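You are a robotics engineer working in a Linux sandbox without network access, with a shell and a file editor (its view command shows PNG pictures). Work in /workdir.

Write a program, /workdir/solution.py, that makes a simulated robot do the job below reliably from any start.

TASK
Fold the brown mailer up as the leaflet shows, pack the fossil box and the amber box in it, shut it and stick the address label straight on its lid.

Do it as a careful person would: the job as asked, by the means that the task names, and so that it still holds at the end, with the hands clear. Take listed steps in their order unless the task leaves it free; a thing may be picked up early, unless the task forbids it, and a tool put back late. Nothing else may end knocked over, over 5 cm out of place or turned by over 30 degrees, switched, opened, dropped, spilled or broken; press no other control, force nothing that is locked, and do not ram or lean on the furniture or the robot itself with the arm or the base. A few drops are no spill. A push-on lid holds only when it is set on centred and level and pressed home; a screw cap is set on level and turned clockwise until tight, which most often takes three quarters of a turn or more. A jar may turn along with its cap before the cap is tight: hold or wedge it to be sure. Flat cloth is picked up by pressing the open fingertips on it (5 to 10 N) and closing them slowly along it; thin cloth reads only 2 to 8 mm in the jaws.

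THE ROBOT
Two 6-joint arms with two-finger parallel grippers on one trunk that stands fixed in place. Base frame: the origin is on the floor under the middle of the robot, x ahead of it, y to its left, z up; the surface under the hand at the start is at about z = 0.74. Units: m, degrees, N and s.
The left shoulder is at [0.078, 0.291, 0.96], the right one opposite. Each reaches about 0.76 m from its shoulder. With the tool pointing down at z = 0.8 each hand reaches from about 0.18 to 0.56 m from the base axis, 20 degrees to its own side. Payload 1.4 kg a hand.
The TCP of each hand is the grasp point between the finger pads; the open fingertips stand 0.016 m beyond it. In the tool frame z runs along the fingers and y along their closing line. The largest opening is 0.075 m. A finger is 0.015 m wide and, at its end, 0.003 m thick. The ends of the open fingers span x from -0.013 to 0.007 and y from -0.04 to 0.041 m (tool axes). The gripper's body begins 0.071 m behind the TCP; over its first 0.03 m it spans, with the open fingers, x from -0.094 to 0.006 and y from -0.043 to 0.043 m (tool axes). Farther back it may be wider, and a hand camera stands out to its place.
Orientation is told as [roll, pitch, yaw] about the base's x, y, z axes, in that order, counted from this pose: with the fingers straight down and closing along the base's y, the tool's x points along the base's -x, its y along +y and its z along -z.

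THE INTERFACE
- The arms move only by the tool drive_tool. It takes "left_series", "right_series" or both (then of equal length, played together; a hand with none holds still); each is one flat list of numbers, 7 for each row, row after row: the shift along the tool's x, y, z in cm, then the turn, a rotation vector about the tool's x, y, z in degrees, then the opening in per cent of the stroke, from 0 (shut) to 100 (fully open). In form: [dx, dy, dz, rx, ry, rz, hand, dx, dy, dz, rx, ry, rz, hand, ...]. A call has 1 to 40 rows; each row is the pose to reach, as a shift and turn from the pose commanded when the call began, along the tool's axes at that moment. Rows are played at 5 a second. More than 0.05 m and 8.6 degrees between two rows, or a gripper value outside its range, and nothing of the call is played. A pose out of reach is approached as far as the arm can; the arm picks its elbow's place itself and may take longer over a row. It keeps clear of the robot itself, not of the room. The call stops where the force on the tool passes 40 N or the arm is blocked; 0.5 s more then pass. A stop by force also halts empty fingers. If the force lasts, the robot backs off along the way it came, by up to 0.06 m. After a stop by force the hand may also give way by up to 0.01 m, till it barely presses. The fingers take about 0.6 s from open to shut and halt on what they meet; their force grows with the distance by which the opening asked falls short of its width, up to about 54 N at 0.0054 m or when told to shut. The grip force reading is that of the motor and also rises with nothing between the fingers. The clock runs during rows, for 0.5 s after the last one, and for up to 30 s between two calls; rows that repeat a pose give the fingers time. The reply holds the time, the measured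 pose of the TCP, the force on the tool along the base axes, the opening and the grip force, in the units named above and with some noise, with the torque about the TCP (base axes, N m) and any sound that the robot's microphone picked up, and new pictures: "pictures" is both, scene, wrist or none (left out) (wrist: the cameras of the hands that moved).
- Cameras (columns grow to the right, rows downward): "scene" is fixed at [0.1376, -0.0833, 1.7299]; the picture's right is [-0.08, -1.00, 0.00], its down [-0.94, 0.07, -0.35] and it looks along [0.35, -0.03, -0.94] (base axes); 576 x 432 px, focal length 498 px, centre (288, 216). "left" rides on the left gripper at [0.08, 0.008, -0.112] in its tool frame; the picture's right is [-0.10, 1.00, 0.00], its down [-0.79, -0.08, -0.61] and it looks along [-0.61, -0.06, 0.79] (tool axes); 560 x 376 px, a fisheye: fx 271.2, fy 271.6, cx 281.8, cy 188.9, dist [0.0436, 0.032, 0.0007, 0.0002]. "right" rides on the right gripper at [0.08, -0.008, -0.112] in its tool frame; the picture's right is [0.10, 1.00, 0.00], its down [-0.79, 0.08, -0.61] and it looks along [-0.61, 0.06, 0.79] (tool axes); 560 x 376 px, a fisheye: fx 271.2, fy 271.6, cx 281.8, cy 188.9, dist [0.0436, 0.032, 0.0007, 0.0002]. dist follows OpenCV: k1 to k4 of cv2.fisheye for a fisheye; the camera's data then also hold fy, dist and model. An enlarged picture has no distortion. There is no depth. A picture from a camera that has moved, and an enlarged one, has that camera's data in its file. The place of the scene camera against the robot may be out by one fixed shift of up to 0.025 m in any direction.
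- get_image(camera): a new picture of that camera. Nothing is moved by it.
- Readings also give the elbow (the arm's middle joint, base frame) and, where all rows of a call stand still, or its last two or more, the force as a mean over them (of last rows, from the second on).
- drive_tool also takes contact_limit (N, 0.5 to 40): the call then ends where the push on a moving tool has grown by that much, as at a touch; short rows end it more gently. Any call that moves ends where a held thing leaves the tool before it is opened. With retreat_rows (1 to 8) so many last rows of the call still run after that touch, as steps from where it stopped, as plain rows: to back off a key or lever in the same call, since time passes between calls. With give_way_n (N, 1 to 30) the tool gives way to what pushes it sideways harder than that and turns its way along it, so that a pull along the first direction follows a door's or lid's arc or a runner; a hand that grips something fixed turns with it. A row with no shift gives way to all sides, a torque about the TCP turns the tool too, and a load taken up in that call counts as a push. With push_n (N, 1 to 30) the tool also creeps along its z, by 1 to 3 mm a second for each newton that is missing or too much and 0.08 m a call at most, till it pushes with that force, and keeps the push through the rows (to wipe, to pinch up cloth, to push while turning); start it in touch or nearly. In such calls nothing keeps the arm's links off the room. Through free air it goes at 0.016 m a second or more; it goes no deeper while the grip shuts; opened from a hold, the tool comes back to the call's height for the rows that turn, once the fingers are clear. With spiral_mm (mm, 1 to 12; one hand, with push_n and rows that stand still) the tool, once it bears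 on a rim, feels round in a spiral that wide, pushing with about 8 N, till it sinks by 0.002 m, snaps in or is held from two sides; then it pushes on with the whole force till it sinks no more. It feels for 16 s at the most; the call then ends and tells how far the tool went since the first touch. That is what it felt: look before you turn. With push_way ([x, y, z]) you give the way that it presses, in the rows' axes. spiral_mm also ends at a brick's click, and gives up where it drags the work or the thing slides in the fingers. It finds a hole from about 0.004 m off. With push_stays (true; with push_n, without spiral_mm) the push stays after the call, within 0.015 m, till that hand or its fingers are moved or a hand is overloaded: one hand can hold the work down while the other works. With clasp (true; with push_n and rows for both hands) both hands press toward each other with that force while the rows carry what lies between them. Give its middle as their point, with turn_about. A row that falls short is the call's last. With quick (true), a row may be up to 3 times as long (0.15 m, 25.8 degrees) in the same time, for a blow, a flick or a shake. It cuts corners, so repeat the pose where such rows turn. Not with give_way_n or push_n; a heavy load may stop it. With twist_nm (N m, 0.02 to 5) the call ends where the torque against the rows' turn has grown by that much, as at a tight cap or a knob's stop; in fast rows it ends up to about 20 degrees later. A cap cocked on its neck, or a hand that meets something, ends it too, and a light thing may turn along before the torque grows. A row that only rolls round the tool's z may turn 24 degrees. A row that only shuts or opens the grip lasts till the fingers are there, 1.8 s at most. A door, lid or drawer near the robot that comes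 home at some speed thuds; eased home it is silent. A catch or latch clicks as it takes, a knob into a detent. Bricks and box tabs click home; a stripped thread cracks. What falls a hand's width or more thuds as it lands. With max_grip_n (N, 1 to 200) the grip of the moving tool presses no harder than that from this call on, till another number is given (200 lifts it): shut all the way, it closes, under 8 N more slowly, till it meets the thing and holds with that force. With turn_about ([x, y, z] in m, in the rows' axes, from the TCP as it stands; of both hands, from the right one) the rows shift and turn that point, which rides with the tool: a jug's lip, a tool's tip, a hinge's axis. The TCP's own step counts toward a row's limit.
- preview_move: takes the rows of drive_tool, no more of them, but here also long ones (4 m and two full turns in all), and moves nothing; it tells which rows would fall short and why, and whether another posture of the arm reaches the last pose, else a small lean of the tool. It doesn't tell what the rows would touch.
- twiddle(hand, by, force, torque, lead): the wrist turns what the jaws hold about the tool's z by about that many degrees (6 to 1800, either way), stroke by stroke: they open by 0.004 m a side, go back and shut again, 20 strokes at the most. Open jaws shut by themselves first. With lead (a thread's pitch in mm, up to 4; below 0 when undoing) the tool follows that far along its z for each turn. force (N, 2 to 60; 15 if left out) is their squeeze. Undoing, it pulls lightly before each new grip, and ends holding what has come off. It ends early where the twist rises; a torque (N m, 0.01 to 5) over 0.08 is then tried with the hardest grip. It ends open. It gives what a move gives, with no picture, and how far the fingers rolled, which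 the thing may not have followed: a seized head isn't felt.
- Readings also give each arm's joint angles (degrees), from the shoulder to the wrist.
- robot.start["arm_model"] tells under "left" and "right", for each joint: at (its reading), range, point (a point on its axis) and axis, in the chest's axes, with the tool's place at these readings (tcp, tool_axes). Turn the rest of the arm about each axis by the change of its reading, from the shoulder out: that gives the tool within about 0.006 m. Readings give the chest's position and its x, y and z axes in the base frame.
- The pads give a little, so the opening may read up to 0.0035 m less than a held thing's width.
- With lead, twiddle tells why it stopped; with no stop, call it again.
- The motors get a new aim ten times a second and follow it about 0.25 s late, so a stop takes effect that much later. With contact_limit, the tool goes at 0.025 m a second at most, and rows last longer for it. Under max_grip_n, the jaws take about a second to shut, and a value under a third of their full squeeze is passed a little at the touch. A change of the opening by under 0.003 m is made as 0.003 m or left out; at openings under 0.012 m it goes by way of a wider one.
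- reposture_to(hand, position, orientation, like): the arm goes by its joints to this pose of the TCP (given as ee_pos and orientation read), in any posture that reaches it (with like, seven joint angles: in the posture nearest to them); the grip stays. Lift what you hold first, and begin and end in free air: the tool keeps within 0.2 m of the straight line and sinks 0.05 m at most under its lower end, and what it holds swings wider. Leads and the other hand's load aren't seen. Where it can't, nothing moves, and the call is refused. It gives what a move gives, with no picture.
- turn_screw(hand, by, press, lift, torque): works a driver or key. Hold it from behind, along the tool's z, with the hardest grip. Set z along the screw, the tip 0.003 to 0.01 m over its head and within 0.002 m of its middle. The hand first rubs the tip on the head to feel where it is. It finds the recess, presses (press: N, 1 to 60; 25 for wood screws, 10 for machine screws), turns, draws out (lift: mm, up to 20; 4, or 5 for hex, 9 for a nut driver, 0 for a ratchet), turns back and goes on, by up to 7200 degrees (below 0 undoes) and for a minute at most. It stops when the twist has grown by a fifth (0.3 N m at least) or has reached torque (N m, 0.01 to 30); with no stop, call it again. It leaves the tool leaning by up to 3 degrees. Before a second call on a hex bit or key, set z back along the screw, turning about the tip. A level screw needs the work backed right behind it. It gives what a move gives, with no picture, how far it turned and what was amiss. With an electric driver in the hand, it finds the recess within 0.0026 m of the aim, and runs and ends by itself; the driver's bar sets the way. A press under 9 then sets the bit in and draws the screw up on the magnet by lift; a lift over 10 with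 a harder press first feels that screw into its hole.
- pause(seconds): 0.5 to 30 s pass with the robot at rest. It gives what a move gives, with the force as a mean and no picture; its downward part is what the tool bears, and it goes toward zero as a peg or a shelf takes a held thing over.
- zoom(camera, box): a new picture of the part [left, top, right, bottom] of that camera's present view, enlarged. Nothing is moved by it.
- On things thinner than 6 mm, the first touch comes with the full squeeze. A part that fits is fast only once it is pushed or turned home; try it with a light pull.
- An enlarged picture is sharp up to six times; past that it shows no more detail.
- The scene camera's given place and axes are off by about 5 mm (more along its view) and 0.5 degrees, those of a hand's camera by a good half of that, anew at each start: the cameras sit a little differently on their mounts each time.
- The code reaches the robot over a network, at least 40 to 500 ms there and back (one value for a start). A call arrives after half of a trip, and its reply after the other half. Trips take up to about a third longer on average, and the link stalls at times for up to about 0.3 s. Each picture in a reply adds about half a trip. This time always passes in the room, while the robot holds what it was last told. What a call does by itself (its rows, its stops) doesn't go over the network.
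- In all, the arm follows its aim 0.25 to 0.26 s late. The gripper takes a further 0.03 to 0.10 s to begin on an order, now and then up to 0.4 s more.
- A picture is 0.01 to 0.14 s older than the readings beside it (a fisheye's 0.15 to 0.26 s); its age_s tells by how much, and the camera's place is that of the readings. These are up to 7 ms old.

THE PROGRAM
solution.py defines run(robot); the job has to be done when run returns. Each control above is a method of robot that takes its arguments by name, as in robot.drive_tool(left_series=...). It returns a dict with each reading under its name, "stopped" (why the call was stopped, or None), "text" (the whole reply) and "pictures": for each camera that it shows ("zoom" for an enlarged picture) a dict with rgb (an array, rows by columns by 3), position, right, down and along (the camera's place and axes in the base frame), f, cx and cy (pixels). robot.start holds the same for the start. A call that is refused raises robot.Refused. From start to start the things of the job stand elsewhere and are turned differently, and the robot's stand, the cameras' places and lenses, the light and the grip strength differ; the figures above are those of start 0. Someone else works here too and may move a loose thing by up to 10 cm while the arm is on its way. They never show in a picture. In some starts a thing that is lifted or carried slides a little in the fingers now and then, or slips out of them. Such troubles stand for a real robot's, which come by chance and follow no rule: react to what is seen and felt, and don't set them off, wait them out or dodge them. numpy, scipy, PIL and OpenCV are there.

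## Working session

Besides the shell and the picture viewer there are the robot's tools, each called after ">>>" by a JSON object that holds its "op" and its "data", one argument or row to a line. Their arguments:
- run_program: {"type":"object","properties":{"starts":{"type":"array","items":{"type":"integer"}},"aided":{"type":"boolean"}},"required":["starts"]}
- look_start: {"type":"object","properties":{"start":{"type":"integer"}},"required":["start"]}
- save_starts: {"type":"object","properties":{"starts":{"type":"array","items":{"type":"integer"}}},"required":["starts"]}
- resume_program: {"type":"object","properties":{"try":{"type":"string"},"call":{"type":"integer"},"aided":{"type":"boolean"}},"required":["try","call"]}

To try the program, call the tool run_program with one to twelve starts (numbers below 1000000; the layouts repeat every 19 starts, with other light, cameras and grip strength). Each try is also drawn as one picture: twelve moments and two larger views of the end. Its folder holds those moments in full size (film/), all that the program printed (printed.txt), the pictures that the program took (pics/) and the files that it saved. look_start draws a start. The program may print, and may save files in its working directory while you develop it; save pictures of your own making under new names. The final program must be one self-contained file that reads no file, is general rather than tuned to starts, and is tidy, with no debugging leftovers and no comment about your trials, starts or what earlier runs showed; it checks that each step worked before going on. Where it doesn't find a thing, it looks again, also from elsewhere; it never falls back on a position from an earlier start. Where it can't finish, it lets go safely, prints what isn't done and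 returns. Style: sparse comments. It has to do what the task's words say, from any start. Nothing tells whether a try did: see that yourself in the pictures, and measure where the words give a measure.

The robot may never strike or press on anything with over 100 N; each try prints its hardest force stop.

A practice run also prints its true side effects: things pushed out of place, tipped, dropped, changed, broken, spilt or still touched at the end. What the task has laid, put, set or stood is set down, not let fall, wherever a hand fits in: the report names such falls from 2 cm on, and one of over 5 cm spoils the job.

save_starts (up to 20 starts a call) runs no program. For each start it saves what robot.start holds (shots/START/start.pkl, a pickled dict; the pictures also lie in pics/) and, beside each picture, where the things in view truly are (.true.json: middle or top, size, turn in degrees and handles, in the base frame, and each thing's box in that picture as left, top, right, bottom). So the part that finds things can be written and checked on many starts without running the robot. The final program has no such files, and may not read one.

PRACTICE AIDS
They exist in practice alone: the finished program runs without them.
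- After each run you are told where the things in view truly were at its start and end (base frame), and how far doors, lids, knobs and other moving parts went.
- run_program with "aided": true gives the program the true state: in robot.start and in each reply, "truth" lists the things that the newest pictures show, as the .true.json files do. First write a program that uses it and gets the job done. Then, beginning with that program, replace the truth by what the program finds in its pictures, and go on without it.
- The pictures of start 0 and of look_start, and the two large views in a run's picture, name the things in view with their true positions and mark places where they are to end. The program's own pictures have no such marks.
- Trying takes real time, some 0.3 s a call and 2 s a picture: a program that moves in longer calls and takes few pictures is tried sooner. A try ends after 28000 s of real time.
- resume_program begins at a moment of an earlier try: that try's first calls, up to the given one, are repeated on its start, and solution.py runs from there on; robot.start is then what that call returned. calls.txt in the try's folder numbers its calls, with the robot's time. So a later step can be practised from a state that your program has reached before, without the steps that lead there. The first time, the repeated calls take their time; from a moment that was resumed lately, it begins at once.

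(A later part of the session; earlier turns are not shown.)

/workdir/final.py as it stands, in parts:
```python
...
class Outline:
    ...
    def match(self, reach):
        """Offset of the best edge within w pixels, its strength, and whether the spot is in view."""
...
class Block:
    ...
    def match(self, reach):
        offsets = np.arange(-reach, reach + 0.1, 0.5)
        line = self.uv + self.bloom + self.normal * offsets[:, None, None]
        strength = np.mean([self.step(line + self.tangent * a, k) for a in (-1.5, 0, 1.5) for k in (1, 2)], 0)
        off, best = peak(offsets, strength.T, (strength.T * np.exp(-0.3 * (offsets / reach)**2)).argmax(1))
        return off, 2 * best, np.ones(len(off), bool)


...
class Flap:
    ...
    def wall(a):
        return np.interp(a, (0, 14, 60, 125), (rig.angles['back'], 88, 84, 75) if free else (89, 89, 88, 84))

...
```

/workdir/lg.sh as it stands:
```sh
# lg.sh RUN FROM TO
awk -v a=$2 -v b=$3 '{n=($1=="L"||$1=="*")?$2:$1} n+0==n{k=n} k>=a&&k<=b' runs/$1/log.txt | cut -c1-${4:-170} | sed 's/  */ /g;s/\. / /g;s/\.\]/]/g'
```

```bash
cd /workdir && sed -n '46,300p' job.py
```

```text
        with suppress(Trouble):b.move(h,[b.now(h).slack(),w],hold=4);b.move(h,w.but(UP*30-40*w.R[:,2]),step=12)
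    with suppress(Trouble):b.aside(h)
def recover(b):
    """Takes the hands that hold nothing away and finds the mailer again."""
    for h in HAND:
        if h not in b.holding:withdraw(b,h)
    b.doubt(4)
    if b.holding and(b.survey() or any(b.look(h) for h in b.holding)):return
    free_hands(b);b.aside()
    if not find_mailer(b):search_mailer(b)
def attempt(b,what,step,done=lambda:True,tries=3):
    """Does a step until its check holds."""
    for _ in range(tries):
        try:
            step()
            if done():return
        except Trouble as trouble:print(f'{what}: {trouble}');recover(b)
    raise Unfinished(what)
def look_round(b):
    """Finds the mailer, calibrates both arms on it, and notes what stands around it."""
    b.aside();cam=b.picture('scene');_,x,y,yaw=spot_mailer(cam,b.scene(),b.ang,WORKSPACE);b.assume(0,[x,y,rad(yaw)],[25,25,.1])
    if not(b.survey() or search_mailer(b)):raise Trouble('the mailer is not to be seen')
    stand=inv(b.M)@frames([np.clip(b.x[:3],(340,-70,rad(-10)),(400,70,rad(10)))])[0]
    for k,(p,o) in enumerate((((0,140,110),(-40,5,0)),((60,150,70),(-10,15,-20)))):
        views={h:W(h,p,o,75).moved(stand) for h in HAND};b.go({h:w if k else b.arc(h,w) for h,w in views.items()},free=.5)
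        for h in HAND:
            if not k:b.check_mount(h)
            sight(b,h)
    for thing in SIZE:find(b,thing)
    one,two,label=(b.places[thing][:2,3] for thing in SIZE);C=b.scene();_,*foot,yaw=spot_board(cam,C);b.edge=spot_edge(cam,C)
    tray,feeder,board=frames([(*(one+two)/2,np.arctan2(*(one-two)[::-1])),(*label,b.x[THING+2]),(*foot,rad(yaw))])
    b.obstacles=[block(tray,(-105,105),(-55,55),(-50,22)),block(feeder,(-14,105),(-60,60),(-50,75)),block(feeder,(-38,0),(-50,50),(70,78)),block(board@frame(Ry(15)),(0,200),(-210,210),(-50,330))]
'# Moving the mailer'
def slide(b,goal,press=6):
    """Drags the mailer by a fingertip of each hand."""
    shifts=inv(b.M)@route(b,goal)
    spots=[((X,120),(yaw,pitch,roll)) for X in(-20,0,25) for yaw,pitch,roll in((-90,12,0),(-90,20,-12),(-60,25,0),(-45,40,0))]
    level=LID*('lid' in b.fixed)
    if level:spots=[((0,60),(0,pitch,-30)) for pitch in(0,25)]
    elif b.ang['back']<5:spots+=[((85,60),(-90,25,-12))]
    elif b.ang['back']>40:spots=[spot for spot in spots if spot[0][0]<0 and not spot[1][2]]
    worth=lambda h,p,o:ease(b,h,[W(h,[*p,level+z],o).moved(shift) for z in(0,60) for shift in shifts[::3]],b.obstacles)
    grips={h:max(spots,key=lambda spot:worth(h,*spot)) for h in HAND};at=lambda h,z,F=0:W(h,[*grips[h][0],level+z],grips[h][1],F=(0,0,-F))
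    b.go({h:b.arc(h,[at(h,110).but([-20,h*50,0]),at(h,50)]) for h in HAND})
    for h in HAND:sight(b,h)
    b.go({h:at(h,14) for h in HAND},free=1);b.go({h:at(h,2,press) for h in HAND},step=4);drag=.55*press
    for _ in range(6):
        local={h:b.tip(h) for h in HAND};paths={};legs=max(int(300/max(b.distance(goal),49)),2);shifts=inv(b.M)@route(b,goal)[:legs+1]
        for h in HAND:
            way=[at(h,2,press).but(p=[*local[h][:2],level+2]).moved(shift) for shift in shifts];speed=np.gradient([w.p for w in way],axis=0)
            paths[h]=[w.but(F=w.F+drag*v/max(norm(v),2)) for w,v in zip(way,speed)]
        b.go(paths,step=12);drag=min(drag+.6*(legs==6),.8*press);one,two=(app(b.M,b.tip(h)) for h in HAND);heading=lambda v:np.arctan2(*-v[:2]*[1,-1])
        b.x[2]=heading(one-two)-heading(local[LEFT]-local[RIGHT]);b.x[:2]=((one+two)/2-Rv(UP*b.x[2])@(local[LEFT]+local[RIGHT])/2)[:2];b.doubt(7)
        seen=[b.look(h) for h in HAND]
        slipped=max(norm((b.tip(h)-at(h,2).p)*[1,1.3,0]) for h in HAND)
        if not all(seen) or b.distance(goal)<7 or slipped>28:break
    here={h:at(h,2).but(p=b.tip(h)) for h in HAND};b.go({h:[w.but(F=-UP*3),w.but(UP*15)] for h,w in here.items()});b.aside();b.doubt(3);find_mailer(b)
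def carry(b,h,goal):
    """Drags the mailer by its pinched front wall."""
    w=b.now(h);light=w.but(F=-UP*2);b.move(h,light);way=route(b,goal);b.x[:3]=goal
    b.move(h,[light.moved(inv(b.M)@M) for M in way[1:]],step=12);b.move(h,w,hold=3);b.doubt(7);b.survey();b.look(h);b.move(h,w.but(p=[*b.tip(h)[:2],w.p[2]]))
def comfort_here(b,steps): return comfort(b,steps,b.x[None,:3])[0]
def settle(b,steps,later=(),enough=20):
    """Brings the mailer to where the hands can do these steps."""
    for _ in range(4):
        if comfort_here(b,steps)>enough and(not later or comfort_here(b,later)>5):return
        standing='front' in b.fixed and 'lid' not in b.fixed
        if standing and not b.holding:take_front(b,max(HAND,key=lambda h:comfort_here(b,do(take_front,h))))
        goal=best_place(b,steps,later)[1];later=();enough=min(enough,14)
        if b.distance(goal)<10:return
        if standing:carry(b,*b.holding,goal)
        else:slide(b,goal)
def make_room(b,steps,later=()): attempt(b,'moving the mailer',lambda:settle(b,steps,later))
def work(b,what,step,h,done=lambda:True,tries=3): attempt(b,what,lambda:(settle(b,do(step,h),enough=3),step(b,h)),done,tries)
'# Folding the walls'
def press_down(b,h,where,p,o,F,g,pull=(0,0),aside=0):
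    if b.holding.get(h)==where:return
    at=lambda z,F=(0,0,0):W(h,[*p[:2],p[2]+z],o,g,0,F)
    b.swing(h,[at(110).but([-50*aside,h*70*aside,0]),at(40)]);sight(b,h);b.move(h,at(17));b.move(h,at(2),step=6);b.bear(h,at(0,[*pull,-F]),where)
def lift_off(b,h,z):
    w=b.now(h).slack();b.move(h,[w.but(UP*4),w.but(UP*z)]);b.holding.pop(h,None)
class Flap:
    """A panel's free edge, lifted to bend a crease; the creases in give bend along elastically."""
    def __init__(s,b,h,panel,point,normal,hinge,M,yaw,give={},held='base'):
        vars(s).update(b=b,h=h,panel=next(iter(named(LEFT,**{panel:0}))),p=np.array([*point,CARD/2]),n=np.array([*normal,0.]),hinge=hinge,M=M,yaw=yaw,give=give,held=held)
        s.way=-np.sign(s.n@Rz(yaw)[:,1]);s.g=30;s.off=np.zeros(3);s.flat=unit(s.n);s.before={k:b.angle(h,k) for k in give};s.note()
    def note(s): s.rest=max(s.b.angle(s.h,s.hinge),0);s.most=max(14,s.rest/.45+10)
    def measure(s,rest):
        s.b.expect(8,s.h,**{s.hinge:rest});s.b.look(s.h);s.b.survey();s.note()
    def load(s,a): return np.clip((a-s.rest)/(s.most-s.rest),0,1)
    def frame(s,a,more=0):
        T=fold(named(LEFT,**{s.hinge:a+more},**{k:s.before[k]+v*s.load(a) for k,v in s.give.items()}));return inv(T[s.held])@T[s.panel]
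    def edge(s,a): return app(s.frame(a),s.p)+s.off
    def lever(s,a,inset=0): return app(s.frame(a,1)-s.frame(a),s.p-inset*s.n)/rad(1)
    def finger(s,p,lean,pitch,F=(0,0,0)): return W(s.h,p,(s.yaw,pitch,s.way*lean),s.g,-s.way,np.array(F))
    def at(s,a,lean,pitch,inset=0,N=0,load=1):
        T=s.frame(a);F=-N*T[:3,:3]@s.n;v=s.lever(a,inset);F=F+T[:3,2]*(s.M*s.load(a)-F@v)/(T[:3,2]@v)
        return s.finger(app(T,s.p-inset*s.n)+s.off,lean,pitch,F*load+.2*N*UP)
    def flick(s,N,top,pitch,lean=8):
        """Catches a flat panel's edge on a finger's pad and lifts it; tells whether it stayed there."""
        b,h=s.b,s.h;e=s.p*[1,1,0];p=e+s.n*9;w=lambda p,F=(0,0,0):s.finger(p,lean,pitch,F)
        b.swing(h,[w(p+UP*90-s.n*30),w(p+UP*35)]);sight(b,h);b.move(h,w(p+UP*12),step=4,free=1);b.move(h,w(p-UP),step=3);e=e+UP*b.tip(h)[2]
        b.move(h,[w(e+s.n*9,-UP),w(e,-s.n*2-UP)],step=2,hold=1);b.move(h,[w(e,-s.n*2-UP*4.5),w(e,-s.n*N-UP*4)],step=2);s.off=(b.tip(h)*[1,h,1]-s.p)*[1,1,0]
        b.move(h,[s.at(0,lean,pitch,0,N).but(UP*2)]+[s.at(a,lean,pitch,0,N) for a in(7,14,top)],step=24);held=b.force(h)*[1,h,1]@s.n<-1.8
        s.most,s.rest=top,.43*(top-10);back=s.rest+.2*(top-s.rest)
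        b.move(h,[s.at(back,lean,pitch,0,2),s.at(back,lean,pitch,-14,0,0)],step=14);s.off*=0;s.measure(s.rest if held else 3);return held
    def loosen(s,N,*how):
        if not any(s.edge(s.rest)[2]>18 or s.flick(N+more,*how) and s.edge(s.rest)[2]>11 for more in(0,.5,1,0,1,.5)):raise Trouble('the edge does not come up')
    def lifting(s,a,N,tilt,depth):
        lean,pitch=tilt(a)[:2];v=s.lever(a);shut=s.g==0
        up=rad(np.clip(lean-18*shut+14,0,90-np.degrees(np.arctan2(-v@s.flat,v[2]))));d=UP*np.sin(up)-s.flat*np.cos(up)
        return s.finger(s.edge(a)-UP*depth-s.flat*(depth*np.tan(rad(lean))-shut*(3+.3*depth)),lean,pitch,d*max(N,s.M*s.load(a)/(d@v)))
    def under(s,N,tilt,top,depth=14,step=7):
        """Gets a finger under the raised edge and lifts it to the angle top."""
        b,h,a0=s.b,s.h,s.rest;beside=lambda z:s.finger(s.edge(s.rest)+s.flat*12+UP*z,*tilt(s.rest)[:2])
        if norm(b.now(h).p-beside(30).p)>70:b.swing(h,beside(70));sight(b,h)
        b.move(h,beside(28));sight(b,h);s.note();a0=s.rest;first=min(depth,s.edge(a0)[2]-7)
        b.move(h,beside(6),step=6,free=1);b.move(h,beside(-first),step=6);b.move(h,[s.lifting(a0,N*.6,tilt,first),s.lifting(a0,N,tilt,first)],step=4)
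        b.expect(max(4,(top-a0)/4),h,**{s.hinge:max(a0,.5*(top-10))})
        b.move(h,[s.lifting(a0+(top-a0)*t,N,tilt,first+(depth-first)*t) for t in(.08,.2,.4,.6,.8,1)],step=step)
    def let_down(s,tilt,top,keep):
        s.most,s.rest=top,max(s.rest,keep*(top-10));s.b.move(s.h,[s.lifting(a,.3,tilt,14) for a in np.linspace(top,s.rest,4)[1:]],step=14)
        s.b.move(s.h,s.b.now(s.h).slack().but(s.n*[16,16*s.h,0]))
def wing(b,h,hinge,yaw,give,held='base'): return Flap(b,h,'wing',(200.5,98.4),(.947,.321),hinge,320,yaw,give,held)
def crease_back(b,h):
    press_down(b,-h,'base',(0,-5,3),(-90,30,0),15,30,(3,-1));f=wing(b,h,'back',-64,dict(lid=13,wing=10));tilt=table((0,18,15),(50,15,35))
    f.loosen(4.8,32,12);f.under(1.5,tilt,58,step=14);f.let_down(tilt,58,.45);f.measure(f.rest)
def crease_front(b,h):
    """Holds the front wall down and lifts all the rest by a wing."""
    press_down(b,-h,'front wall',(-65,15,3),(-90,14,0),15,0,(2,-1));f=wing(b,h,'front',-80,dict(back=25,lid=7,wing=5),'front');tilt=table((0,12,20),(14,22,30),(42,12,30))
    def held(front,back,g=0):
        T=fold({'front':front,'back':back,'lid':6});p=app(inv(T['front'])@T['wingL'],f.p-18*f.n);x,_,z=p+[54,0,0]
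        return W(h,p,(-90,30,front+back-84),g,0,np.array([-z,0,x])*320/(x*x+z*z))
    f.under(1,tilt,f.most,18,14);start=f.most,f.before['back']+25;b.move(h,held(*start,6),step=8);b.move(h,held(*start),hold=3);b.check_pinch(h)
    b.expect(6,front=10);b.move(h,[held(30,41),held(43,36)],step=10);b.wait(8);b.move(h,held(38,36).on(h).but(g=30),step=10);f.let_down(tilt,43,.5);lift_off(b,-h,60)
    b.expect(5,front=15,back=b.ang['back']);b.expect(8,h,wing=5);b.look(-h);b.look(h);b.survey()
def hold_side(b,h): press_down(b,h,'side',(-15,186,3),(0,0,0),22,30)
def raise_back(b,h):
    hold_side(b,-h);f=wing(b,h,'back',-85,dict(lid=13,wing=10));f.g=0
    tilt=table((20,18,25,14),(55,18,43,14),(85,15,45,14),(100,15,45,42),(135,0,40,42));f.under(1.5,tilt,max(65,f.rest+8),step=14);f.give=dict(lid=9,wing=5);extra=0;b.expect(20,back=55)
    for angles in((80,88),(100,112),(124,134)):
        path=[f.at(a,*tilt(a)) for a in angles];b.move(h,[w.but(F=w.F+extra) for w in path],step=10);extra=.7*(b.force(h)-path[-1].F)*[1,1,0]
    b.wait(25);f.most,f.rest=135,77
    b.move(h,[f.at(a,*tilt(a)) for a in np.linspace(135,f.rest,5)[1:]]+[f.at(f.rest-12,*tilt(f.rest)[:2],inset) for inset in(14,-25)],step=14)
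    b.move(h,b.now(h).but([0,h*80,0]));b.expect(20,back=75);b.expect(8,h,wing=b.angle(h,'wing'));b.aside(h);b.survey()
def press_back(b,h):
    """Bends the back wall far over, so that it stays upright when let go."""
    hold_side(b,-h);tilt=table((60,-36,-50),(75,-24,-46),(100,-10,-40),(125,0,-25),(145,-5,-12))
    def at(a,F=0,off=0,down=0):
        T=fold({'back':a})['back'];return W(h,app(T,[101,66,-6-off]),(0,*tilt(a)),F=T[:3,2]*F-UP*down)
    way_in=lambda w:[w.but([-30,h*130,110]),w.but([12,h*90,70]),w.but([6,h*30,22]),w]
    b.swing(h,way_in(at(b.ang['back'],0,9))[:2]);sight(b,h);a0=b.ang['back'];b.move(h,way_in(at(a0,0,9))[2:],step=15,free=1)
    b.move(h,[at(a,7*(a-a0)/(135-a0)) for a in np.linspace(a0,133,7)],step=9);reached=138
    for k in range(7):
        b.expect(5,back=max(138,reached));b.expect(8,earBL=-8,earBR=-8);b.survey();reached=b.ang['back'];b.expect(10,back=80)
        if reached>142.5:break
        b.move(h,at(138+k,7+k*.6,0,2+k*1.2),step=5,hold=5)
    b.wait(30);b.move(h,[at(a,7*(a-86)/54) for a in np.linspace(140,86,5)],step=12);b.move(h,way_in(at(81,0,9))[::-1],step=20)
    b.expect(8,back=86);b.expect(7,earBL=-9,earBR=-9);b.aside();b.survey()
def raise_front(b,h):
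    """Stands the front wall up and keeps it pinched."""
    press_down(b,-h,'floor',(-3,50,3),(-90,38,0),15,42,(-2.5,0),1);f=Flap(b,h,'front',(-112.6,56),(-1,0),'front',320,-90)
    f.under(2,table((15,25,25),(55,22,35),(86,0,35)),86,18);grip=lambda z,pitch,g,F:W(h,(-54,58,z),(-90,pitch,0),g,-1,F)
    b.move(h,[grip(40,36,20,(5,0,0)),grip(10,36,20,(4.5,0,-3)),grip(10,36,8,(3,0,-3))],step=8);b.move(h,grip(10,36,0,(0,0,-3)),hold=3);b.check_pinch(h)
    w=b.now(-h).slack();b.move(-h,[w.but(UP*5),w.but([0,-h*60,70]),w.but([0,-h*140,110])]);b.aside(-h)
    b.bear(h,grip(7,30,0,(0,0,-17)),'front',hold=10);b.fix(front=90);b.doubt(4);b.survey()
def take_front(b,h):
    """Pinches the standing front wall and holds the mailer down by it."""
    if b.holding.get(h)=='front':return
    at=lambda z,g,F=0:W(h,(-55,47+(z-36)*.4,z),(-90,35,0),g,0,(0,0,-F))
    b.swing(h,[at(130,44).but([-20,0,0]),at(85,44)]);sight(b,h);b.move(h,at(36,44),step=12,free=1);b.move(h,at(36,0),hold=3,max_grip_n=200);b.check_pinch(h)
    b.bear(h,at(36,0,15),'front',hold=3);b.doubt(4);b.survey()
def hold_front(b,h):
    """Takes the front wall again if it was let go; it springs back until a side is locked."""
    if b.holding.get(h)=='front' or 'back' in b.fixed:return take_front(b,h)
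    b.fixed=b.fixed-{'front'};b.expect(15,front=50);b.survey();raise_front(b,h)
def let_go(b,h):
    if h not in b.holding:return
    w=b.now(h).slack();b.move(h,[w,w.but([-6,0,3],g=36)],hold=2);b.move(h,w.but([-6,h*30,70],g=36),step=12);b.aside(h)
def free_hands(b):
    for h in list(b.holding):let_go(b,h);b.doubt(4);b.survey()
def turn_ear(b,h,ear,wall,tilt,r,height,top,M=100,extra=0):
    """Sweeps an ear or a wing past its place and lets it spring back; wall gives its carrier's angle."""
    parent,_,pivot,outline=PANELS[ear+'L'];X=np.sign(outline[0][0])*(54+height)
    def at(a,load=1,off=0):
        T=fold({**b.ang,parent:wall(a),ear+'L':a})[ear+'L'];return W(h,app(T,[X,pivot+r-min(a,60)/6,-3-off]),tilt(a),F=T[:3,2]*M*load/r)
    first=lambda:at(b.angle(h,ear),0,14);b.swing(h,[first().but([0,h*25,150]),first().but([0,h*25,60])],step=20);sight(b,h);a0=b.angle(h,ear)
    b.move(h,[first().but([0,h*25,30]),first()],step=20);rest=.6*(top-10);b.expect(30,h,**{ear:rest})
    b.move(h,[at(a0,0)]+[at(a) for a in np.linspace(max(14,a0+10),top,8)],step=7);b.insist(h,extra);b.wait(25)
    b.move(h,[at(a,load) for a,load in zip(np.linspace(top,rest,4)[1:],(.6,.3,0))]+[at(rest,0,10)],step=12)
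    w=b.now(h);b.move(h,[w.but([-10,h*25,40]),w.but([-25,h*50,100])])
    if parent not in b.fixed:b.expect(8,**{parent:wall(top)})
    b.look(h);b.expect(5,h,**{ear:b.angle(h,ear)});b.aside(h);b.survey()
def back_ear(b,h):
    hold_front(b,-h);free='back' not in b.fixed;wall=lambda a:np.interp(a,(0,14,60,125),(b.ang['back'],88,84,75) if free else(89,89,88,84))
    turn_ear(b,h,'earB',wall,table((0,15,12,-45),(45,15,15,-45),(90,0,42,-40),(150,-10,46,-27)),39,22,150 if free else 145)
def front_ear(b,h): hold_front(b,-h);turn_ear(b,h,'earF',lambda a:88,lambda a:(-90,38,0),38,28,126)
def nudge_back(b,h):
    """Pushes the back wall upright by its wing."""
    hold_front(b,-h);at=lambda X,Y=106,Z=104,F=0:W(h,(X,Y,Z),(0,22,-35),F=(-F,0,0));X=86+120/np.tan(rad(b.ang['back']))
    b.swing(h,[at(0,200,120),at(X,175,110),at(X)]);b.move(h,at(57,F=1),step=10);b.move(h,at(90),step=10);b.move(h,[at(95,175,110),at(0,200,120)])
    b.expect(8,back=84);b.aside(h);b.survey()
def U(a): return np.array([0,np.cos(rad(a)),np.sin(rad(a))])
SIDE=np.array([-5,85.6,1.4]);SIDE_PITCH=27
def lift_side(b,h):
    """Lifts the side flap off the table and creases its three folds."""
    f=Flap(b,h,'inner',(-5,207.2),(0,1),'top',80,5,dict(outer=10,inner=13));f.loosen(3,45,8);f.yaw=0
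    held=lambda outer,psi,M,g=0,r=38:W(h,SIDE+59.1*U(outer)+6.8*U(psi-8)+r*U(psi),(0,SIDE_PITCH,psi-90),g,0,U(outer+90)*M/59)
    try:f.under(1,table((15,25,10),(57,10,SIDE_PITCH)),57,18);b.move(h,held(10,80,70,6),step=8);b.move(h,held(10,80,70),hold=3);b.check_pinch(h)
    except Trouble:
        '# From above, a flat flap looks much like a slightly raised one.'
        b.expect(5,h,top=0);raise
    b.expect(10,h,outer=40,top=20);b.expect(3,h,inner=1)
    b.move(h,[held(16,82,190),held(35,90,190),held(55,97,200),held(70,101,210),held(80,104,230)],step=8);b.wait(3)
    b.move(h,[held(60,85,100),held(40,65,0),held(40,65,0,24),held(40,65,0,24,85)],step=12);b.move(h,b.now(h).but(U(-25)*[1,45*h,45]))
    b.look(h);b.survey()
def roll_side(b,h):
    """Stands the outer wall up and turns the inner wall over it with the open fingers."""
    a0=b.angle(h,'outer');p0=b.angle(h,'top')+b.angle(h,'inner')
    def spot(outer,phi,r,off=0):
        top=min(phi-min(8,(phi-p0)/4),95);corner=SIDE+59.1*U(outer);return corner,corner+6.8*U(outer+top)+(r-6.8)*U(outer+phi)+(2.5+off)*U(outer+phi-90)
    def push(outer,phi,r,off=0):
        corner,p=spot(outer,phi,r,off);F=np.linalg.solve([np.cross([1,0,0],p-c)[1:] for c in(SIDE,corner)],[200*(outer-a0)/(90-a0),80*min(1,(phi-p0)/28)])
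        return W(h,p,(0,SIDE_PITCH,-42),44,-1,[0,*F])
    def turn(phi,r,F):
        back=np.array([SIDE[0],87.2,35]);d=spot(90,phi,r)[1]-back;return W(h,back,(0,SIDE_PITCH,-np.degrees(np.arctan2(d[2],-d[1]))),norm(d),1,[0,*F])
    def prop(outer,r,roll,off=0): return W(h,SIDE+r*U(outer)+(1.4+off)*U(outer-90),(0,SIDE_PITCH,roll),75,1,U(outer+90)*(outer-32)*3/r)
    if p0<55:
        b.move(h,[push(a0,p0,70,25),push(a0,p0,22,14)],step=15,free=1)
        b.move(h,[push(a0,p0,22),push((a0+90)/2,p0+11,23),push(89,52,25),push(90,68,26),push(90,82,28)],step=7)
    else:
        b.swing(h,prop(32,125,-60,8));sight(b,h);b.move(h,[prop(32,50,-60,8),prop(47,51,-59),prop(62,52,-58),prop(76,50,-55),prop(90,48,-52)],step=7)
    b.expect(6,h,outer=40,top=55,inner=45);b.move(h,[turn(95,28,(-3,-2.7)),turn(115,29,(-4,-3)),turn(135,30,(-4.5,-3)),turn(155,32,(-4.5,-3))],step=7)
    if norm(b.error(h))>16:raise Trouble('the inner wall does not turn in')
def astride(h,z,g,F=(0,0,0),X=SIDE[0],Y=82.2,roll=0): return W(h,(X,Y,z),(0,SIDE_PITCH,roll),g,0,F)
def turn_down(b,h):
    at=partial(astride,h,Y=74,roll=4);b.move(h,[at(30,24,(0,-3,-6),Y=76),at(12,28,(0,-3,-11)),at(17,28,(0,-3,0))],step=4)
def lock_side(b,h):
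    """Pinches both walls and pushes the inner one down until its tabs click into the floor."""
    at=partial(astride,h);push=27
    for z in(18,24):
        b.move(h,at(z,0,roll=4),hold=6,max_grip_n=200);b.check_pinch(h,7,20)
        if b.tip(h)[2]>36:raise Trouble('the fingers do not get astride the side wall')
        b.move(h,at(z,0),max_grip_n=15,hold=3)
        for grip in(15,13,11,9):
            try:b.move(h,at(12,0,(9,0,-push)),hold=7,max_grip_n=grip)
            except Trouble:push-=3
            if b.clicks>1:break
        b.move(h,at(7,0,(4,0,-20)),max_grip_n=200,hold=3);b.move(h,[at(9,0),at(12,26)],hold=2)
        if b.clicks:break
        b.move(h,at(24,26),step=4)
    b.move(h,at(84,26,X=-30),step=12);b.aside(h)
def close_side(b,h):
    if b.clicks:return
    hold_front(b,-h)
```

```bash
cd /workdir && bash lg.sh 107_start2023 216 250 | cut -c1-200; sed -n '300,335p' job.py; grep -n "^def fit_mailer" -B32 -A22 vis.py | cut -c1-330
```

```text
 L 216 right 113/0.62 [427 99 -15] err [-16.5 4.1 0.7] tip [-0.9 3.8 -2 ] back=85(81) lid=-5 earBL=-8(-42) earBR=71
 L 218 scene 152/0.66 [427 100 -15] err [-16.1 4.9 0.8] back=84(81) lid=-5(-1) earBL=-8(-42) earBR=71
* 218 folding in the right back ear NOT OK [427 100 -15] back=84(81) lid=-5(-1) earBL=-8(-42) earBR=71
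 220 turn_ear<back_ear r [ 36 -134 86] err [-2 0.1 -0 ] F [ 1 0.9 -1.1] w 0.0
 L 221 right 156/0.59 [427 100 -15] err [-16 4.8 0.8] tip [-2.5 1.2 -1.1] back=85 lid=-4 earBL=-8 earBR=71(-42)
 222 turn_ear<back_ear r [ 36 -109 26] err [-1.1 -1.6 -0.8] F [ 0.9 1.3 -1.2] w 0.0
 223 turn_ear<back_ear r [ 42 -59 27] err [7.2 3.6 8.9] F [ 1.3 1.1 -1.2] w 0.0
 224 insist<turn_ear r [ 42 -59 27] err [7.3 4.1 8.4] F [ 0.5 0.7 -0.4] w 0.0
 226 turn_ear<back_ear r [ 31 -100 28] err [-0.6 -1.1 -1 ] F [ 0.3 0.5 -0.4] w 0.0
 227 turn_ear<back_ear r [ 6 -150 128] err [1.2 0.5 2.4] F [ 0.5 0.8 -1 ] w 0.0
 L 228 right 99/0.59 [427 100 -15] err [-15 4.6 0.8] tip [-0.1 0.8 0.2] back=84(81) lid=-4 earBL=-8(-42) earBR=85
 L 230 scene 153/0.67 [427 100 -15] err [-14.8 4.8 0.8] back=83(81) lid=-4(-1) earBL=-8(-42) earBR=85
* 230 folding in the right back ear ok [427 100 -15] back=83(81) lid=-4(-1) earBL=-8(-42) earBR=85
 232 turn_ear<front_ear r [ -73 -145 89] err [-2.8 0.6 -0.4] F [ 0.4 -0.4 0.3] w 0.0
 L 233 right 156/0.66 [427 100 -15] err [-14.7 4.6 0.9] tip [ 1.2 -0.5 -0.4] back=83(81) lid=-4 earBL=-8(-42) earBR=84
 234 turn_ear<front_ear r [ -73 -120 29] err [-1.4 -2.7 -1.7] F [ 0.1 0.4 -0.1] w 0.0
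 235 turn_ear<front_ear r [-30 -70 30] err [-3.1 5.2 4.3] F [-0.8 1.8 -1 ] w 0.0
 236 insist<turn_ear r [-30 -70 30] err [-4.6 6.2 4.5] F [-0.3 1.8 -0.8] w 0.0
 238 turn_ear<front_ear r [ -34 -106 30] err [ 0.1 -1 0 ] F [ 0 0.4 -0.4] w 0.0
 239 turn_ear<front_ear r [ -59 -156 130] err [-1.2 -2.2 -1.7] F [0.1 0.3 0.1] w 0.0
 L 240 right 111/0.51 [427 100 -15] err [-14.7 4.6 0.9] tip [1.9 0.6 1.9] back=83(81) lid=-3 earBL=-8(-42) earFR=90(84) earBR=84
 L 242 scene 160/0.71 [427 100 -15] err [-14.6 5.8 0.9] back=83(81) lid=-4(-1) earBL=-8(-42) earFR=91(84) earBR=84
* 242 folding in the right front ear ok [427 100 -15] back=83(81) lid=-4(-1) earBL=-8(-42) earFR=91(84) earBR=84
 243 flick<<genexpr> r [ -5 -216 35] err [-0.2 -1 1.1] F [ 0.1 0.4 -0.9] w 29.7
 L 244 right 151/0.56 [428 100 -15] err [-14 5.6 0.9] tip [ 1.1 -0.2 1.9] back=83(81) lid=-3 earBL=-8(-42) earFR=89(84) earBR=84
 245 flick<<genexpr> r [ -5 -216 12] err [-0.7 -1.5 0 ] F [ 0.1 0.3 -0.3] w 29.7
 246 flick<<genexpr> r [ -5 -216 -1] err [0.8 0.5 3.3] F [ 0.2 0.5 -2.2] w 29.7
 247 flick<<genexpr> r [ -5 -207 2] err [-1.8 -0.8 0.3] F [ 0.3 2.2 -1.5] w 29.8
 248 flick<<genexpr> r [ -5 -207 2] err [-1.8 -0.8 0.3] F [ 0.3 3.1 -4.5] w 30.0
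 249 flick<<genexpr> r [ -7 -168 69] err [-0.1 -5.4 -3.6] F [-0.3 2.8 -0.5] w 29.8
 250 flick<<genexpr> r [ -7 -214 38] err [-1.3 -0.6 0.9] F [ 0.2 0.2 -0.8] w 29.7
    hold_front(b,-h)
    if b.angle(h,'outer')<30 and b.angle(h,'top')+b.angle(h,'inner')<55:lift_side(b,h)
    if 'back' not in b.fixed:
        b.expect(4,back=b.ang['back']);b.look(h);b.survey()
        if b.ang['back']<85:nudge_back(b,h)
    roll_side(b,h);turn_down(b,h);lock_side(b,h)
def side_steps(h): return [partial(step,h=h) for step in(back_ear,front_ear,close_side)]
def fold_over(b,what,step,h,hinge,good,fair):
    """Folds a flap, again if need be, until it stays at a good angle, or in the end at a fair one."""
    with suppress(Unfinished):work(b,what,step,h,lambda:b.angle(h,hinge)>good)
    if b.angle(h,hinge)<fair:raise Unfinished(what)
def fold_side(b,h):
    name=HAND[h];b.clicks=0;make_room(b,side_steps(h))
    fold_over(b,f'folding in the {name} back ear',back_ear,h,'earB',74 if 'back' in b.fixed else 84,70)
    if b.ang['back']<82:work(b,'standing the back wall up',nudge_back,h,lambda:b.ang['back']>80)
    fold_over(b,f'folding in the {name} front ear',front_ear,h,'earF',74,66)
    work(b,f'rolling the {name} side wall',close_side,h,lambda:b.clicks>0,4)
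    b.fix(h,outer=89.6,top=82,inner=98,earF=90,earB=90,front=89.5,back=89.5);b.doubt(4);b.survey()
'# Packing'
def box_grip(p,g=0,F=0,roll=0): return W(LEFT,p,(0,30,roll),g,0,(0,0,-F))
def in_mailer(b,thing): return(abs((inv(b.M)@b.places[thing])[:2,3])<(50,75)).all()
def over_box(b,place,turn,roll,heights=(4,45,85,130,190),g=72,F=0):
    """Poses above a box; the high ones lie nearer to the arm."""
    nearer=np.clip([400,300,0]-place[:3,3],-150,150)*[1,1,0]/300
    return [box_grip((-6,0,z),g,F,roll).moved(place@frame(Rz(turn))).but(nearer*max(z-85,0)).moved(inv(b.M)) for z in heights]
def best_grip(b,thing,blocks=()):
    """The turn and the roll of the hand with which a box is easiest to take."""
    worth=lambda how:min(ease(b,LEFT,over_box(b,b.places[thing],*how),[*b.obstacles[1:],*blocks]),24)-abs(how[1])/2
    return max(product((0,180),(0,-6,6,-12,12)),key=worth)
def take_box(b,thing):
    how=best_grip(b,thing,[(O@inv(b.M),half) for O,half in OPEN_MAILER]);at=lambda *heights,**grip:over_box(b,b.place(thing),*how,heights,**grip)
    held=partial(b.check_pinch,LEFT,SIZE[thing][1]-6,SIZE[thing][1]+4)
    def seen_from(z): b.move(LEFT,at(z),free=1);return b.look(LEFT,thing)>.42
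    b.swing(LEFT,at(190,85),free=1);b.look(LEFT,thing)
    if not any(map(seen_from,(40,85,130))):raise Trouble(f'the {thing} is not where it was')
    if b.now(LEFT).p[2]>60:b.move(LEFT,at(40))
178-        if len(o.i)<10:return y,0*W0,0,0
179-        off,g,seen=o.match(w);J=o.jacobian()[g>.5];off=off[g>.5];dy=0*y;sg=max(.5,w/5)
180-        for _ in range(4):
181-            r=J@dy-off;W=1/(1+(r/sg)**2)**2/(3*sg)**2;H=J.T@(J*W[:,None])
182-            dy=dy-np.linalg.solve(H+W0,J.T@(W*r)+W0@(y+dy-y0))
183-        y=y+dy
184-    hits=(abs(r)<1).sum();return y,H,hits,hits/max(np.sum(seen),1)
185-def edge_distances(cam):
186-    """Distance to the nearest edge of card, for each of 12 directions."""
187-    h,w=cam.rgb.shape[:2];uv=np.dstack(np.meshgrid(np.arange(w),np.arange(h))).astype('f4');G=[]
188-    N=np.array([[np.cos(a),np.sin(a)] for a in rad(np.arange(0,360,30))],'f4')
189-    for n in N[:6]:
190-        f=np.mean([cam.sample(uv+n[::-1]*np.float32([a,-a])) for a in(-2,0,2)],0);f=[cam.sample(uv+n*k,f) for k in(-1,1,-3,3)]
191-        G.append([cam.evidence(*f,False),cam.evidence(f[1],f[0],f[3],f[2],False)])
192-    G=np.concatenate(np.swapaxes(G,0,1));top=G.max(0)*.85
193-    ridges=[(g>.6)&(g>top)&(g>=cam.sample(uv+n,g))&(g>=cam.sample(uv-n,g)) for g,n in zip(G,N)]
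194-    return np.array([cv2.distanceTransform((~ridge).astype('u1'),cv2.DIST_L2,3) for ridge in ridges])
195-def search(o,D,y0,S,count=2500):
196-    """A few good poses within the prior, by annealed sampling."""
197-    Ju,Jv=(o.jacobian(e) for e in np.eye(2));layer=np.round(np.arctan2(o.n[:,1],o.n[:,0])/rad(30)).astype(int)%12
198-    L=np.linalg.cholesky(S);Ju,Jv=(Ju@L).astype('f4'),(Jv@L).astype('f4');H=(Ju.T@Ju+Jv.T@Jv)/len(Ju);e,V=np.linalg.eigh(H)
199-    Z=RNG.standard_normal((count,len(y0))).astype('f4')
200-    for s in np.geomspace(np.clip(e.sum()**.5/2,3,12),1.5,7):
201-        u=np.clip(o.uv[:,0]+Z@Ju.T+.5,0,D.shape[2]-1).astype(int);v=np.clip(o.uv[:,1]+Z@Jv.T+.5,0,D.shape[1]-1).astype(int)
202-        best=Z[np.argsort((Z*Z).sum(1)/2-1/(1+(D[layer,v,u]/s)**2)@o.weight)[:count//25]]
203-        Z=np.repeat(best,25,0);Z+=RNG.standard_normal(Z.shape)*np.minimum(.5,.5*s/np.sqrt(abs(e)+1e-9))*RNG.random((count,1))@V.T
204-    return y0+best[[0,1,5,20]]@L.T
205-def best_angle(cam,C0,y,j,middle,sd):
206-    """The state with crease j at the angle that fits best."""
207-    pixels=abs(Outline(cam,C0,y).jacobian()[:,6+j]);step=np.clip(5/max(np.percentile(pixels,97),.1),1,3) if len(pixels) else 3
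208-    tries=[np.r_[y[:6+j],a,y[7+j:]] for a in np.arange(max(-36,middle-4*sd),min(175,middle+4*sd),step)]
209-    return max(tries,key=lambda y:Outline(cam,C0,y).score(4)-min(((y[6+j]-middle)/sd)**2/2,4),default=y)
210:def fit_mailer(cam,C0,y0,S):
211-    W0=inv(S);sd=np.sqrt(np.diag(S));cost=lambda y:(y-y0)@W0@(y-y0)/2
212-    o=Outline(cam,C0,y0)
213-    if len(o.i)<10:return y0,0*W0,0,0
214-    inner=cam.sample((o.uv-o.n*12)[None])[0,:,0];inner=inner[inner>.2]
215-    if len(inner)<10:return y0,0*W0,0,0
216-    cam.card=np.percentile(inner,35);firm=~(CARRIED&(sd[6:]>4)).any(1);o=Outline(cam,C0,y0,firm)
217-    starts=[y0]
218-    if len(o.i)>10:starts+=list(search(o,edge_distances(cam),y0,S))
219-    unsure=np.r_[[False]*6,sd[6:]>4];outline=partial(Outline,cam,C0,use=firm);fits=[refine(outline,np.where(unsure,y0,y),y0,W0,(6,4,3))[0] for y in starts]
220-    y=max(fits,key=lambda y:outline(y).score(2)-cost(y))
221-    for j in np.flatnonzero(unsure[6:]):y=best_angle(cam,C0,y,j,y0[6+j],sd[6+j])
222-    return refine(partial(Outline,cam,C0),y,y0,W0,(5,3,2,2))
223-FINGER_OUTLINE=densify([(-22.5,0,-1),(-17.2,0,5.6),(-13.6,0,9.8),(-9,0,14.4),(-6,0,16.2),(2.5,0,16.4),(4,1.2,16),(4,2.1,15.5),(4,5.7,-4)],1)
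224-def camera_place(cam,mount,width):
225-    """Where a hand camera sits on its hand, from the outline of both fingers."""
226-    rows,rhs=[],[]
227-    for side in(-1,1):
228-        at=lambda P:cam.px(app(inv(mount),(np.array(P)+[0,width/2,0])*[1,side,1]))
229-        uv=at(FINGER_OUTLINE);t=unit(np.gradient(uv,axis=0));n=np.c_[t[:,1],-t[:,0]]*side;shift=np.zeros(2)
230-        for reach,step in((50,2),(3,.25)):
231-            g=np.arange(-reach,reach+.1,step);S=shift+np.stack(np.meshgrid(g,g),-1).reshape(-1,1,2)
232-            d=cam.sample(uv+S+n*step/2+n)[...,0]-cam.sample(uv+S-n*step/2-n)[...,0]
```

```bash
cd /workdir && cat > tmp/jump.py <<'E'
import re,glob,numpy as np,sys
rows=[]
for f in sorted(glob.glob('runs/*/log.txt')):
    n=int(f[5:8])
    if n<93:continue
    last=None;who=''
    for l in open(f):
        m=re.match(r' L (\d+) (\w+) (FAILED)? ?(\d+)/([\d.]+)  \[(.*?)\] err (\[.*?\]|-)',l)
        if not m:
            k=re.match(r'\s+\d+ (\S+)',l)
            if k:who=k[1]
            if 'STAGE' in l:pass
            continue
        est=np.array(m[6].split(),float);err=np.array(m[7][1:-1].split(),float) if m[7]!='-' else None
        if last is not None and not m[3] and not who.startswith(('slide','carry','look_round')):
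            d=np.hypot(*(est-last[0])[:2])+abs(est[2]-last[0][2])*1.5
            if d>9:rows.append((float(m[5]),f[5:-8],m[1],m[2],m[4],who,round(d),None if err is None or last[1] is None else (round(np.hypot(*(err-last[1])[:2])+abs(err[2]-last[1][2])*1.5))))
        last=(est,err if err is not None else (last[1] if last else None))
rows.sort()
print(len(rows))
for r in rows:
    if r[0]<.56 or (r[-1] or 0)>12:print(*r)
E
python3 tmp/jump.py | head -90
```

```text
19
0.32 097_start229 521 scene 126 shut<step 21 21
0.34 097_start229 485 scene 137 shut<step 22 22
0.36 107_start2023 151 scene 66 press_back<loud 46 45
0.37 097_start229 509 scene 145 shut<step 22 22
0.38 097_start229 482 scene 150 shut<step 34 2
0.38 097_start229 499 scene 153 shut<step 20 20
0.39 096_start229 483 scene 152 shut<loud 58 4
0.39 096_start229 516 scene 155 shut<loud 41 4
0.39 097_start229 506 scene 157 shut<step 23 21
0.4 096_start229 503 scene 156 shut<loud 45 2
0.4 097_start229 518 scene 160 shut<step 25 20
0.41 097_start229 494 scene 164 shut<step 25 21
0.43 096_start229 493 scene 172 shut<loud 34 2
0.43 099_start229 507 scene 146 lift_off<shut 44 1
0.46 107_start2023 143 scene 71 press_back<loud 50 49
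0.47 100_start229 524 scene 185 lift_off<shut 13 2
0.49 100_start229 507 scene 179 lift_off<shut 11 2
0.49 100_start229 546 scene 226 lift_off<shut 12 2
```

```bash
cd /workdir && cat > tmp/pb.py <<'E'
import re,glob,numpy as np
out=[]
for f in sorted(glob.glob('runs/*/log.txt')):
    n=int(f[5:8])
    if n<96:continue
    seq=[];who='';hand=''
    for l in open(f):
        k=re.match(r'\s+\d+ (\S+) (\w) \[(.*?)\] err \[(.*?)\]',l)
        if k:who=k[1];hand=k[2];err=np.array(k[4].split(),float)
        m=re.match(r' L (\d+) scene (FAILED)? ?(\d+)/([\d.]+) .*back=(\d+)(\((\d+)\))?',l)
        if m and who.startswith('press_back') and int(m[5])>110:seq.append(f"{m[5]}{m[6] or ''}/{m[4][1:]}{'F' if m[2] else ''}")
        m=re.match(r'\* \d+ setting the back wall.*back=(\S+).*earBL=(\S+)',l)
        if m:print(f[5:-8].replace('start',''),hand,' '.join(seq),'->',m[1],m[2]);seq=[]
E
python3 tmp/pb.py | cut -c1-150 | tail -75
```

```text
101_240 l 140(139)/.66 143(142)/.47 -> 86 -5
101_241 l 139(139)/.78 142(142)/.76 144(144)/.75 -> 87 -8
101_245 r 140(139)/.78 144(143)/.81 -> 87 -9
101_246 l 139(139)/.67 143(143)/.69 -> 86 -9
101_247 l 140(139)/.69 144(142)/.60 -> 87 -9
101_248 r 139(139)/.82 142(142)/.85 145(144)/.80 -> 88 -14
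101_249 l 139(140)/.73 143(144)/.73 -> 88 -9
101_251 r 140(139)/.73 143(142)/.77 -> 87 -9
101_253 r 140(139)/.80 144(143)/.74 -> 87 -10
101_254 l 139(139)/.74 143(143)/.73 -> 86 -6
101_256 l 139(139)/.71 142(142)/.71 144(144)/.65 -> 87 -10
101_257 r 140(139)/.79 144(143)/.79 -> 87 -10
104_1002 l 141(139)/.68 144(143)/.62 -> 89 -9
104_1007 r 140(139)/.79 143(143)/.77 -> 88 -10
104_1009 l 140(139)/.76 142(142)/.67 145(144)/.68 -> 88 -12
104_1010 l 140(139)/.64 143(143)/.70 -> 87 -9
104_1011 r 139(138)/.81 142(142)/.82 144(144)/.77 -> 87 -11
104_1015 l 140(139)/.76 143(143)/.82 -> 88 -9
104_1018 l 139(139)/.79 143(143)/.76 -> 87 -10
104_1032 r 140(139)/.77 143(143)/.76 -> 87 -10
104_1034 l 139(139)/.81 143(143)/.77 -> 86 -10
104_1037 l 140(140)/.73 144(144)/.75 -> 88 -9
107_2023 r 127(139)/.46 138(147)/.17F 138(150)/.18F 138(156)/.23F 138(162)/.36 138(159)/.26F 138(160)/.32 -> 99 -8
```

```bash
cd /workdir && python3 tmp/pb.py > tmp/pb.txt; wc -l tmp/pb.txt; sed -i 's/if n<96/if n<90/' tmp/pb.py; python3 tmp/pb.py | awk '{print NF-5}' | sort | uniq -c;  python3 tmp/pb.py | awk 'NF-5>3 || NF-5<2' | cut -c1-170; cat tmp/vf.py | head -30; ls runs/107_start2023/*.pkl | tr '\n' ' ' | sed 's/runs\/107_start2023\///g' | cut -c1-1500
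```

```text
23 tmp/pb.txt
     50 2
      7 3
      1 7
107_2023 r 127(139)/.46 138(147)/.17F 138(150)/.18F 138(156)/.23F 138(162)/.36 138(159)/.26F 138(160)/.32 -> 99 -8
# vf.py ncols scale RUN:N ...
import sys,pickle,glob
exec(open('/workdir/vis.py').read());exec(open('/workdir/tmp/draw.py').read())
nc,sc=int(sys.argv[1]),float(sys.argv[2]);ims=[]
for a in sys.argv[3:]:
    d,n=a.split(':');d=d.replace('_','_start') if 'start' not in d and 'res' not in d else d
    raw,C0,y0,S,y,t=pickle.load(open(f'/workdir/runs/{d}/fit_{int(n):03d}.pkl','rb'));c=Cam(raw)
    o=Outline(c,C0,y0);inner=c.sample((o.uv-o.n*12)[None])[0,:,0];c.card=np.percentile(inner[inner>.2],35)
    im=cv2.resize(draw(c,C0,y),None,fx=sc/2,fy=sc/2,interpolation=cv2.INTER_AREA);im=cv2.resize(im,(int(560*sc),int(560*sc*im.shape[0]/im.shape[1])),interpolation=cv2.INTER_AREA);cv2.putText(im,a,(3,14),0,.5,(0,255,255),1);ims.append(im)
H=max(i.shape[0] for i in ims);W=max(i.shape[1] for i in ims);o=np.zeros((H*-(-len(ims)//nc),W*nc,3),np.uint8)
for k,im in enumerate(ims): o[k//nc*H:k//nc*H+im.shape[0],k%nc*W:k%nc*W+im.shape[1]]=im
cv2.imwrite('/workdir/tmp/a.png',o)
at_0.pkl at_117.pkl at_138.pkl at_162.pkl at_173.pkl at_18.pkl at_187.pkl at_206.pkl at_218.pkl at_230.pkl at_242.pkl at_282.pkl at_292.pkl at_305.pkl at_38.pkl at_63.pkl at_86.pkl fit_003.pkl fit_006.pkl fit_008.pkl fit_010.pkl fit_011.pkl fit_014.pkl fit_016.pkl fit_018.pkl fit_020.pkl fit_021.pkl fit_025.pkl fit_026.pkl fit_028.pkl fit_029.pkl fit_031.pkl fit_032.pkl fit_034.pkl fit_035.pkl fit_038.pkl fit_040.pkl fit_045.pkl fit_052.pkl fit_053.pkl fit_055.pkl fit_062.pkl fit_063.pkl fit_065.pkl fit_070.pkl fit_083.pkl fit_084.pkl fit_085.pkl fit_088.pkl fit_089.pkl fit_093.pkl fit_094.pkl fit_096.pkl fit_097.pkl fit_099.pkl fit_100.pkl fit_103.pkl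 fit_105.pkl fit_106.pkl fit_110.pkl fit_111.pkl fit_113.pkl fit_114.pkl fit_117.pkl fit_119.pkl fit_124.pkl fit_126.pkl fit_138.pkl fit_140.pkl fit_143.pkl fit_145.pkl fit_147.pkl fit_149.pkl fit_151.pkl fit_153.pkl fit_155.pkl fit_162.pkl fit_164.pkl fit_165.pkl fit_173.pkl fit_175.pkl fit_176.pkl fit_180.pkl fit_181.pkl fit_183.pkl fit_184.pkl fit_187.pkl fit_189.pkl fit_194.pkl fit_196.pkl fit_206.pkl fit_209.pkl fit_216.pkl fit_218.pkl fit_221.pkl fit_228.pkl fit_230.pkl fit_233.pkl fit_240.pkl fit_242.pkl fit_244.pkl fit_251.pkl fit_252.pkl fit_254.pkl fit_265.pkl fit_266.pkl fit_267.pkl fit_268.pkl fit_274.pkl fit_282.pkl fit_283.pkl fit_284.pkl fit_286.pkl fit_292.pkl fit_293.pkl fit_294.pkl fit_296.pkl fit_305.pkl fit_306.pkl fit_307.pkl fit_309.pkl fit_315.pkl 
```

```bash
cd /workdir && python3 tmp/vf.py 2 .9 107_2023:143 107_2023:162 107_2023:216 107_2023:230
```

```text
(no output)
```

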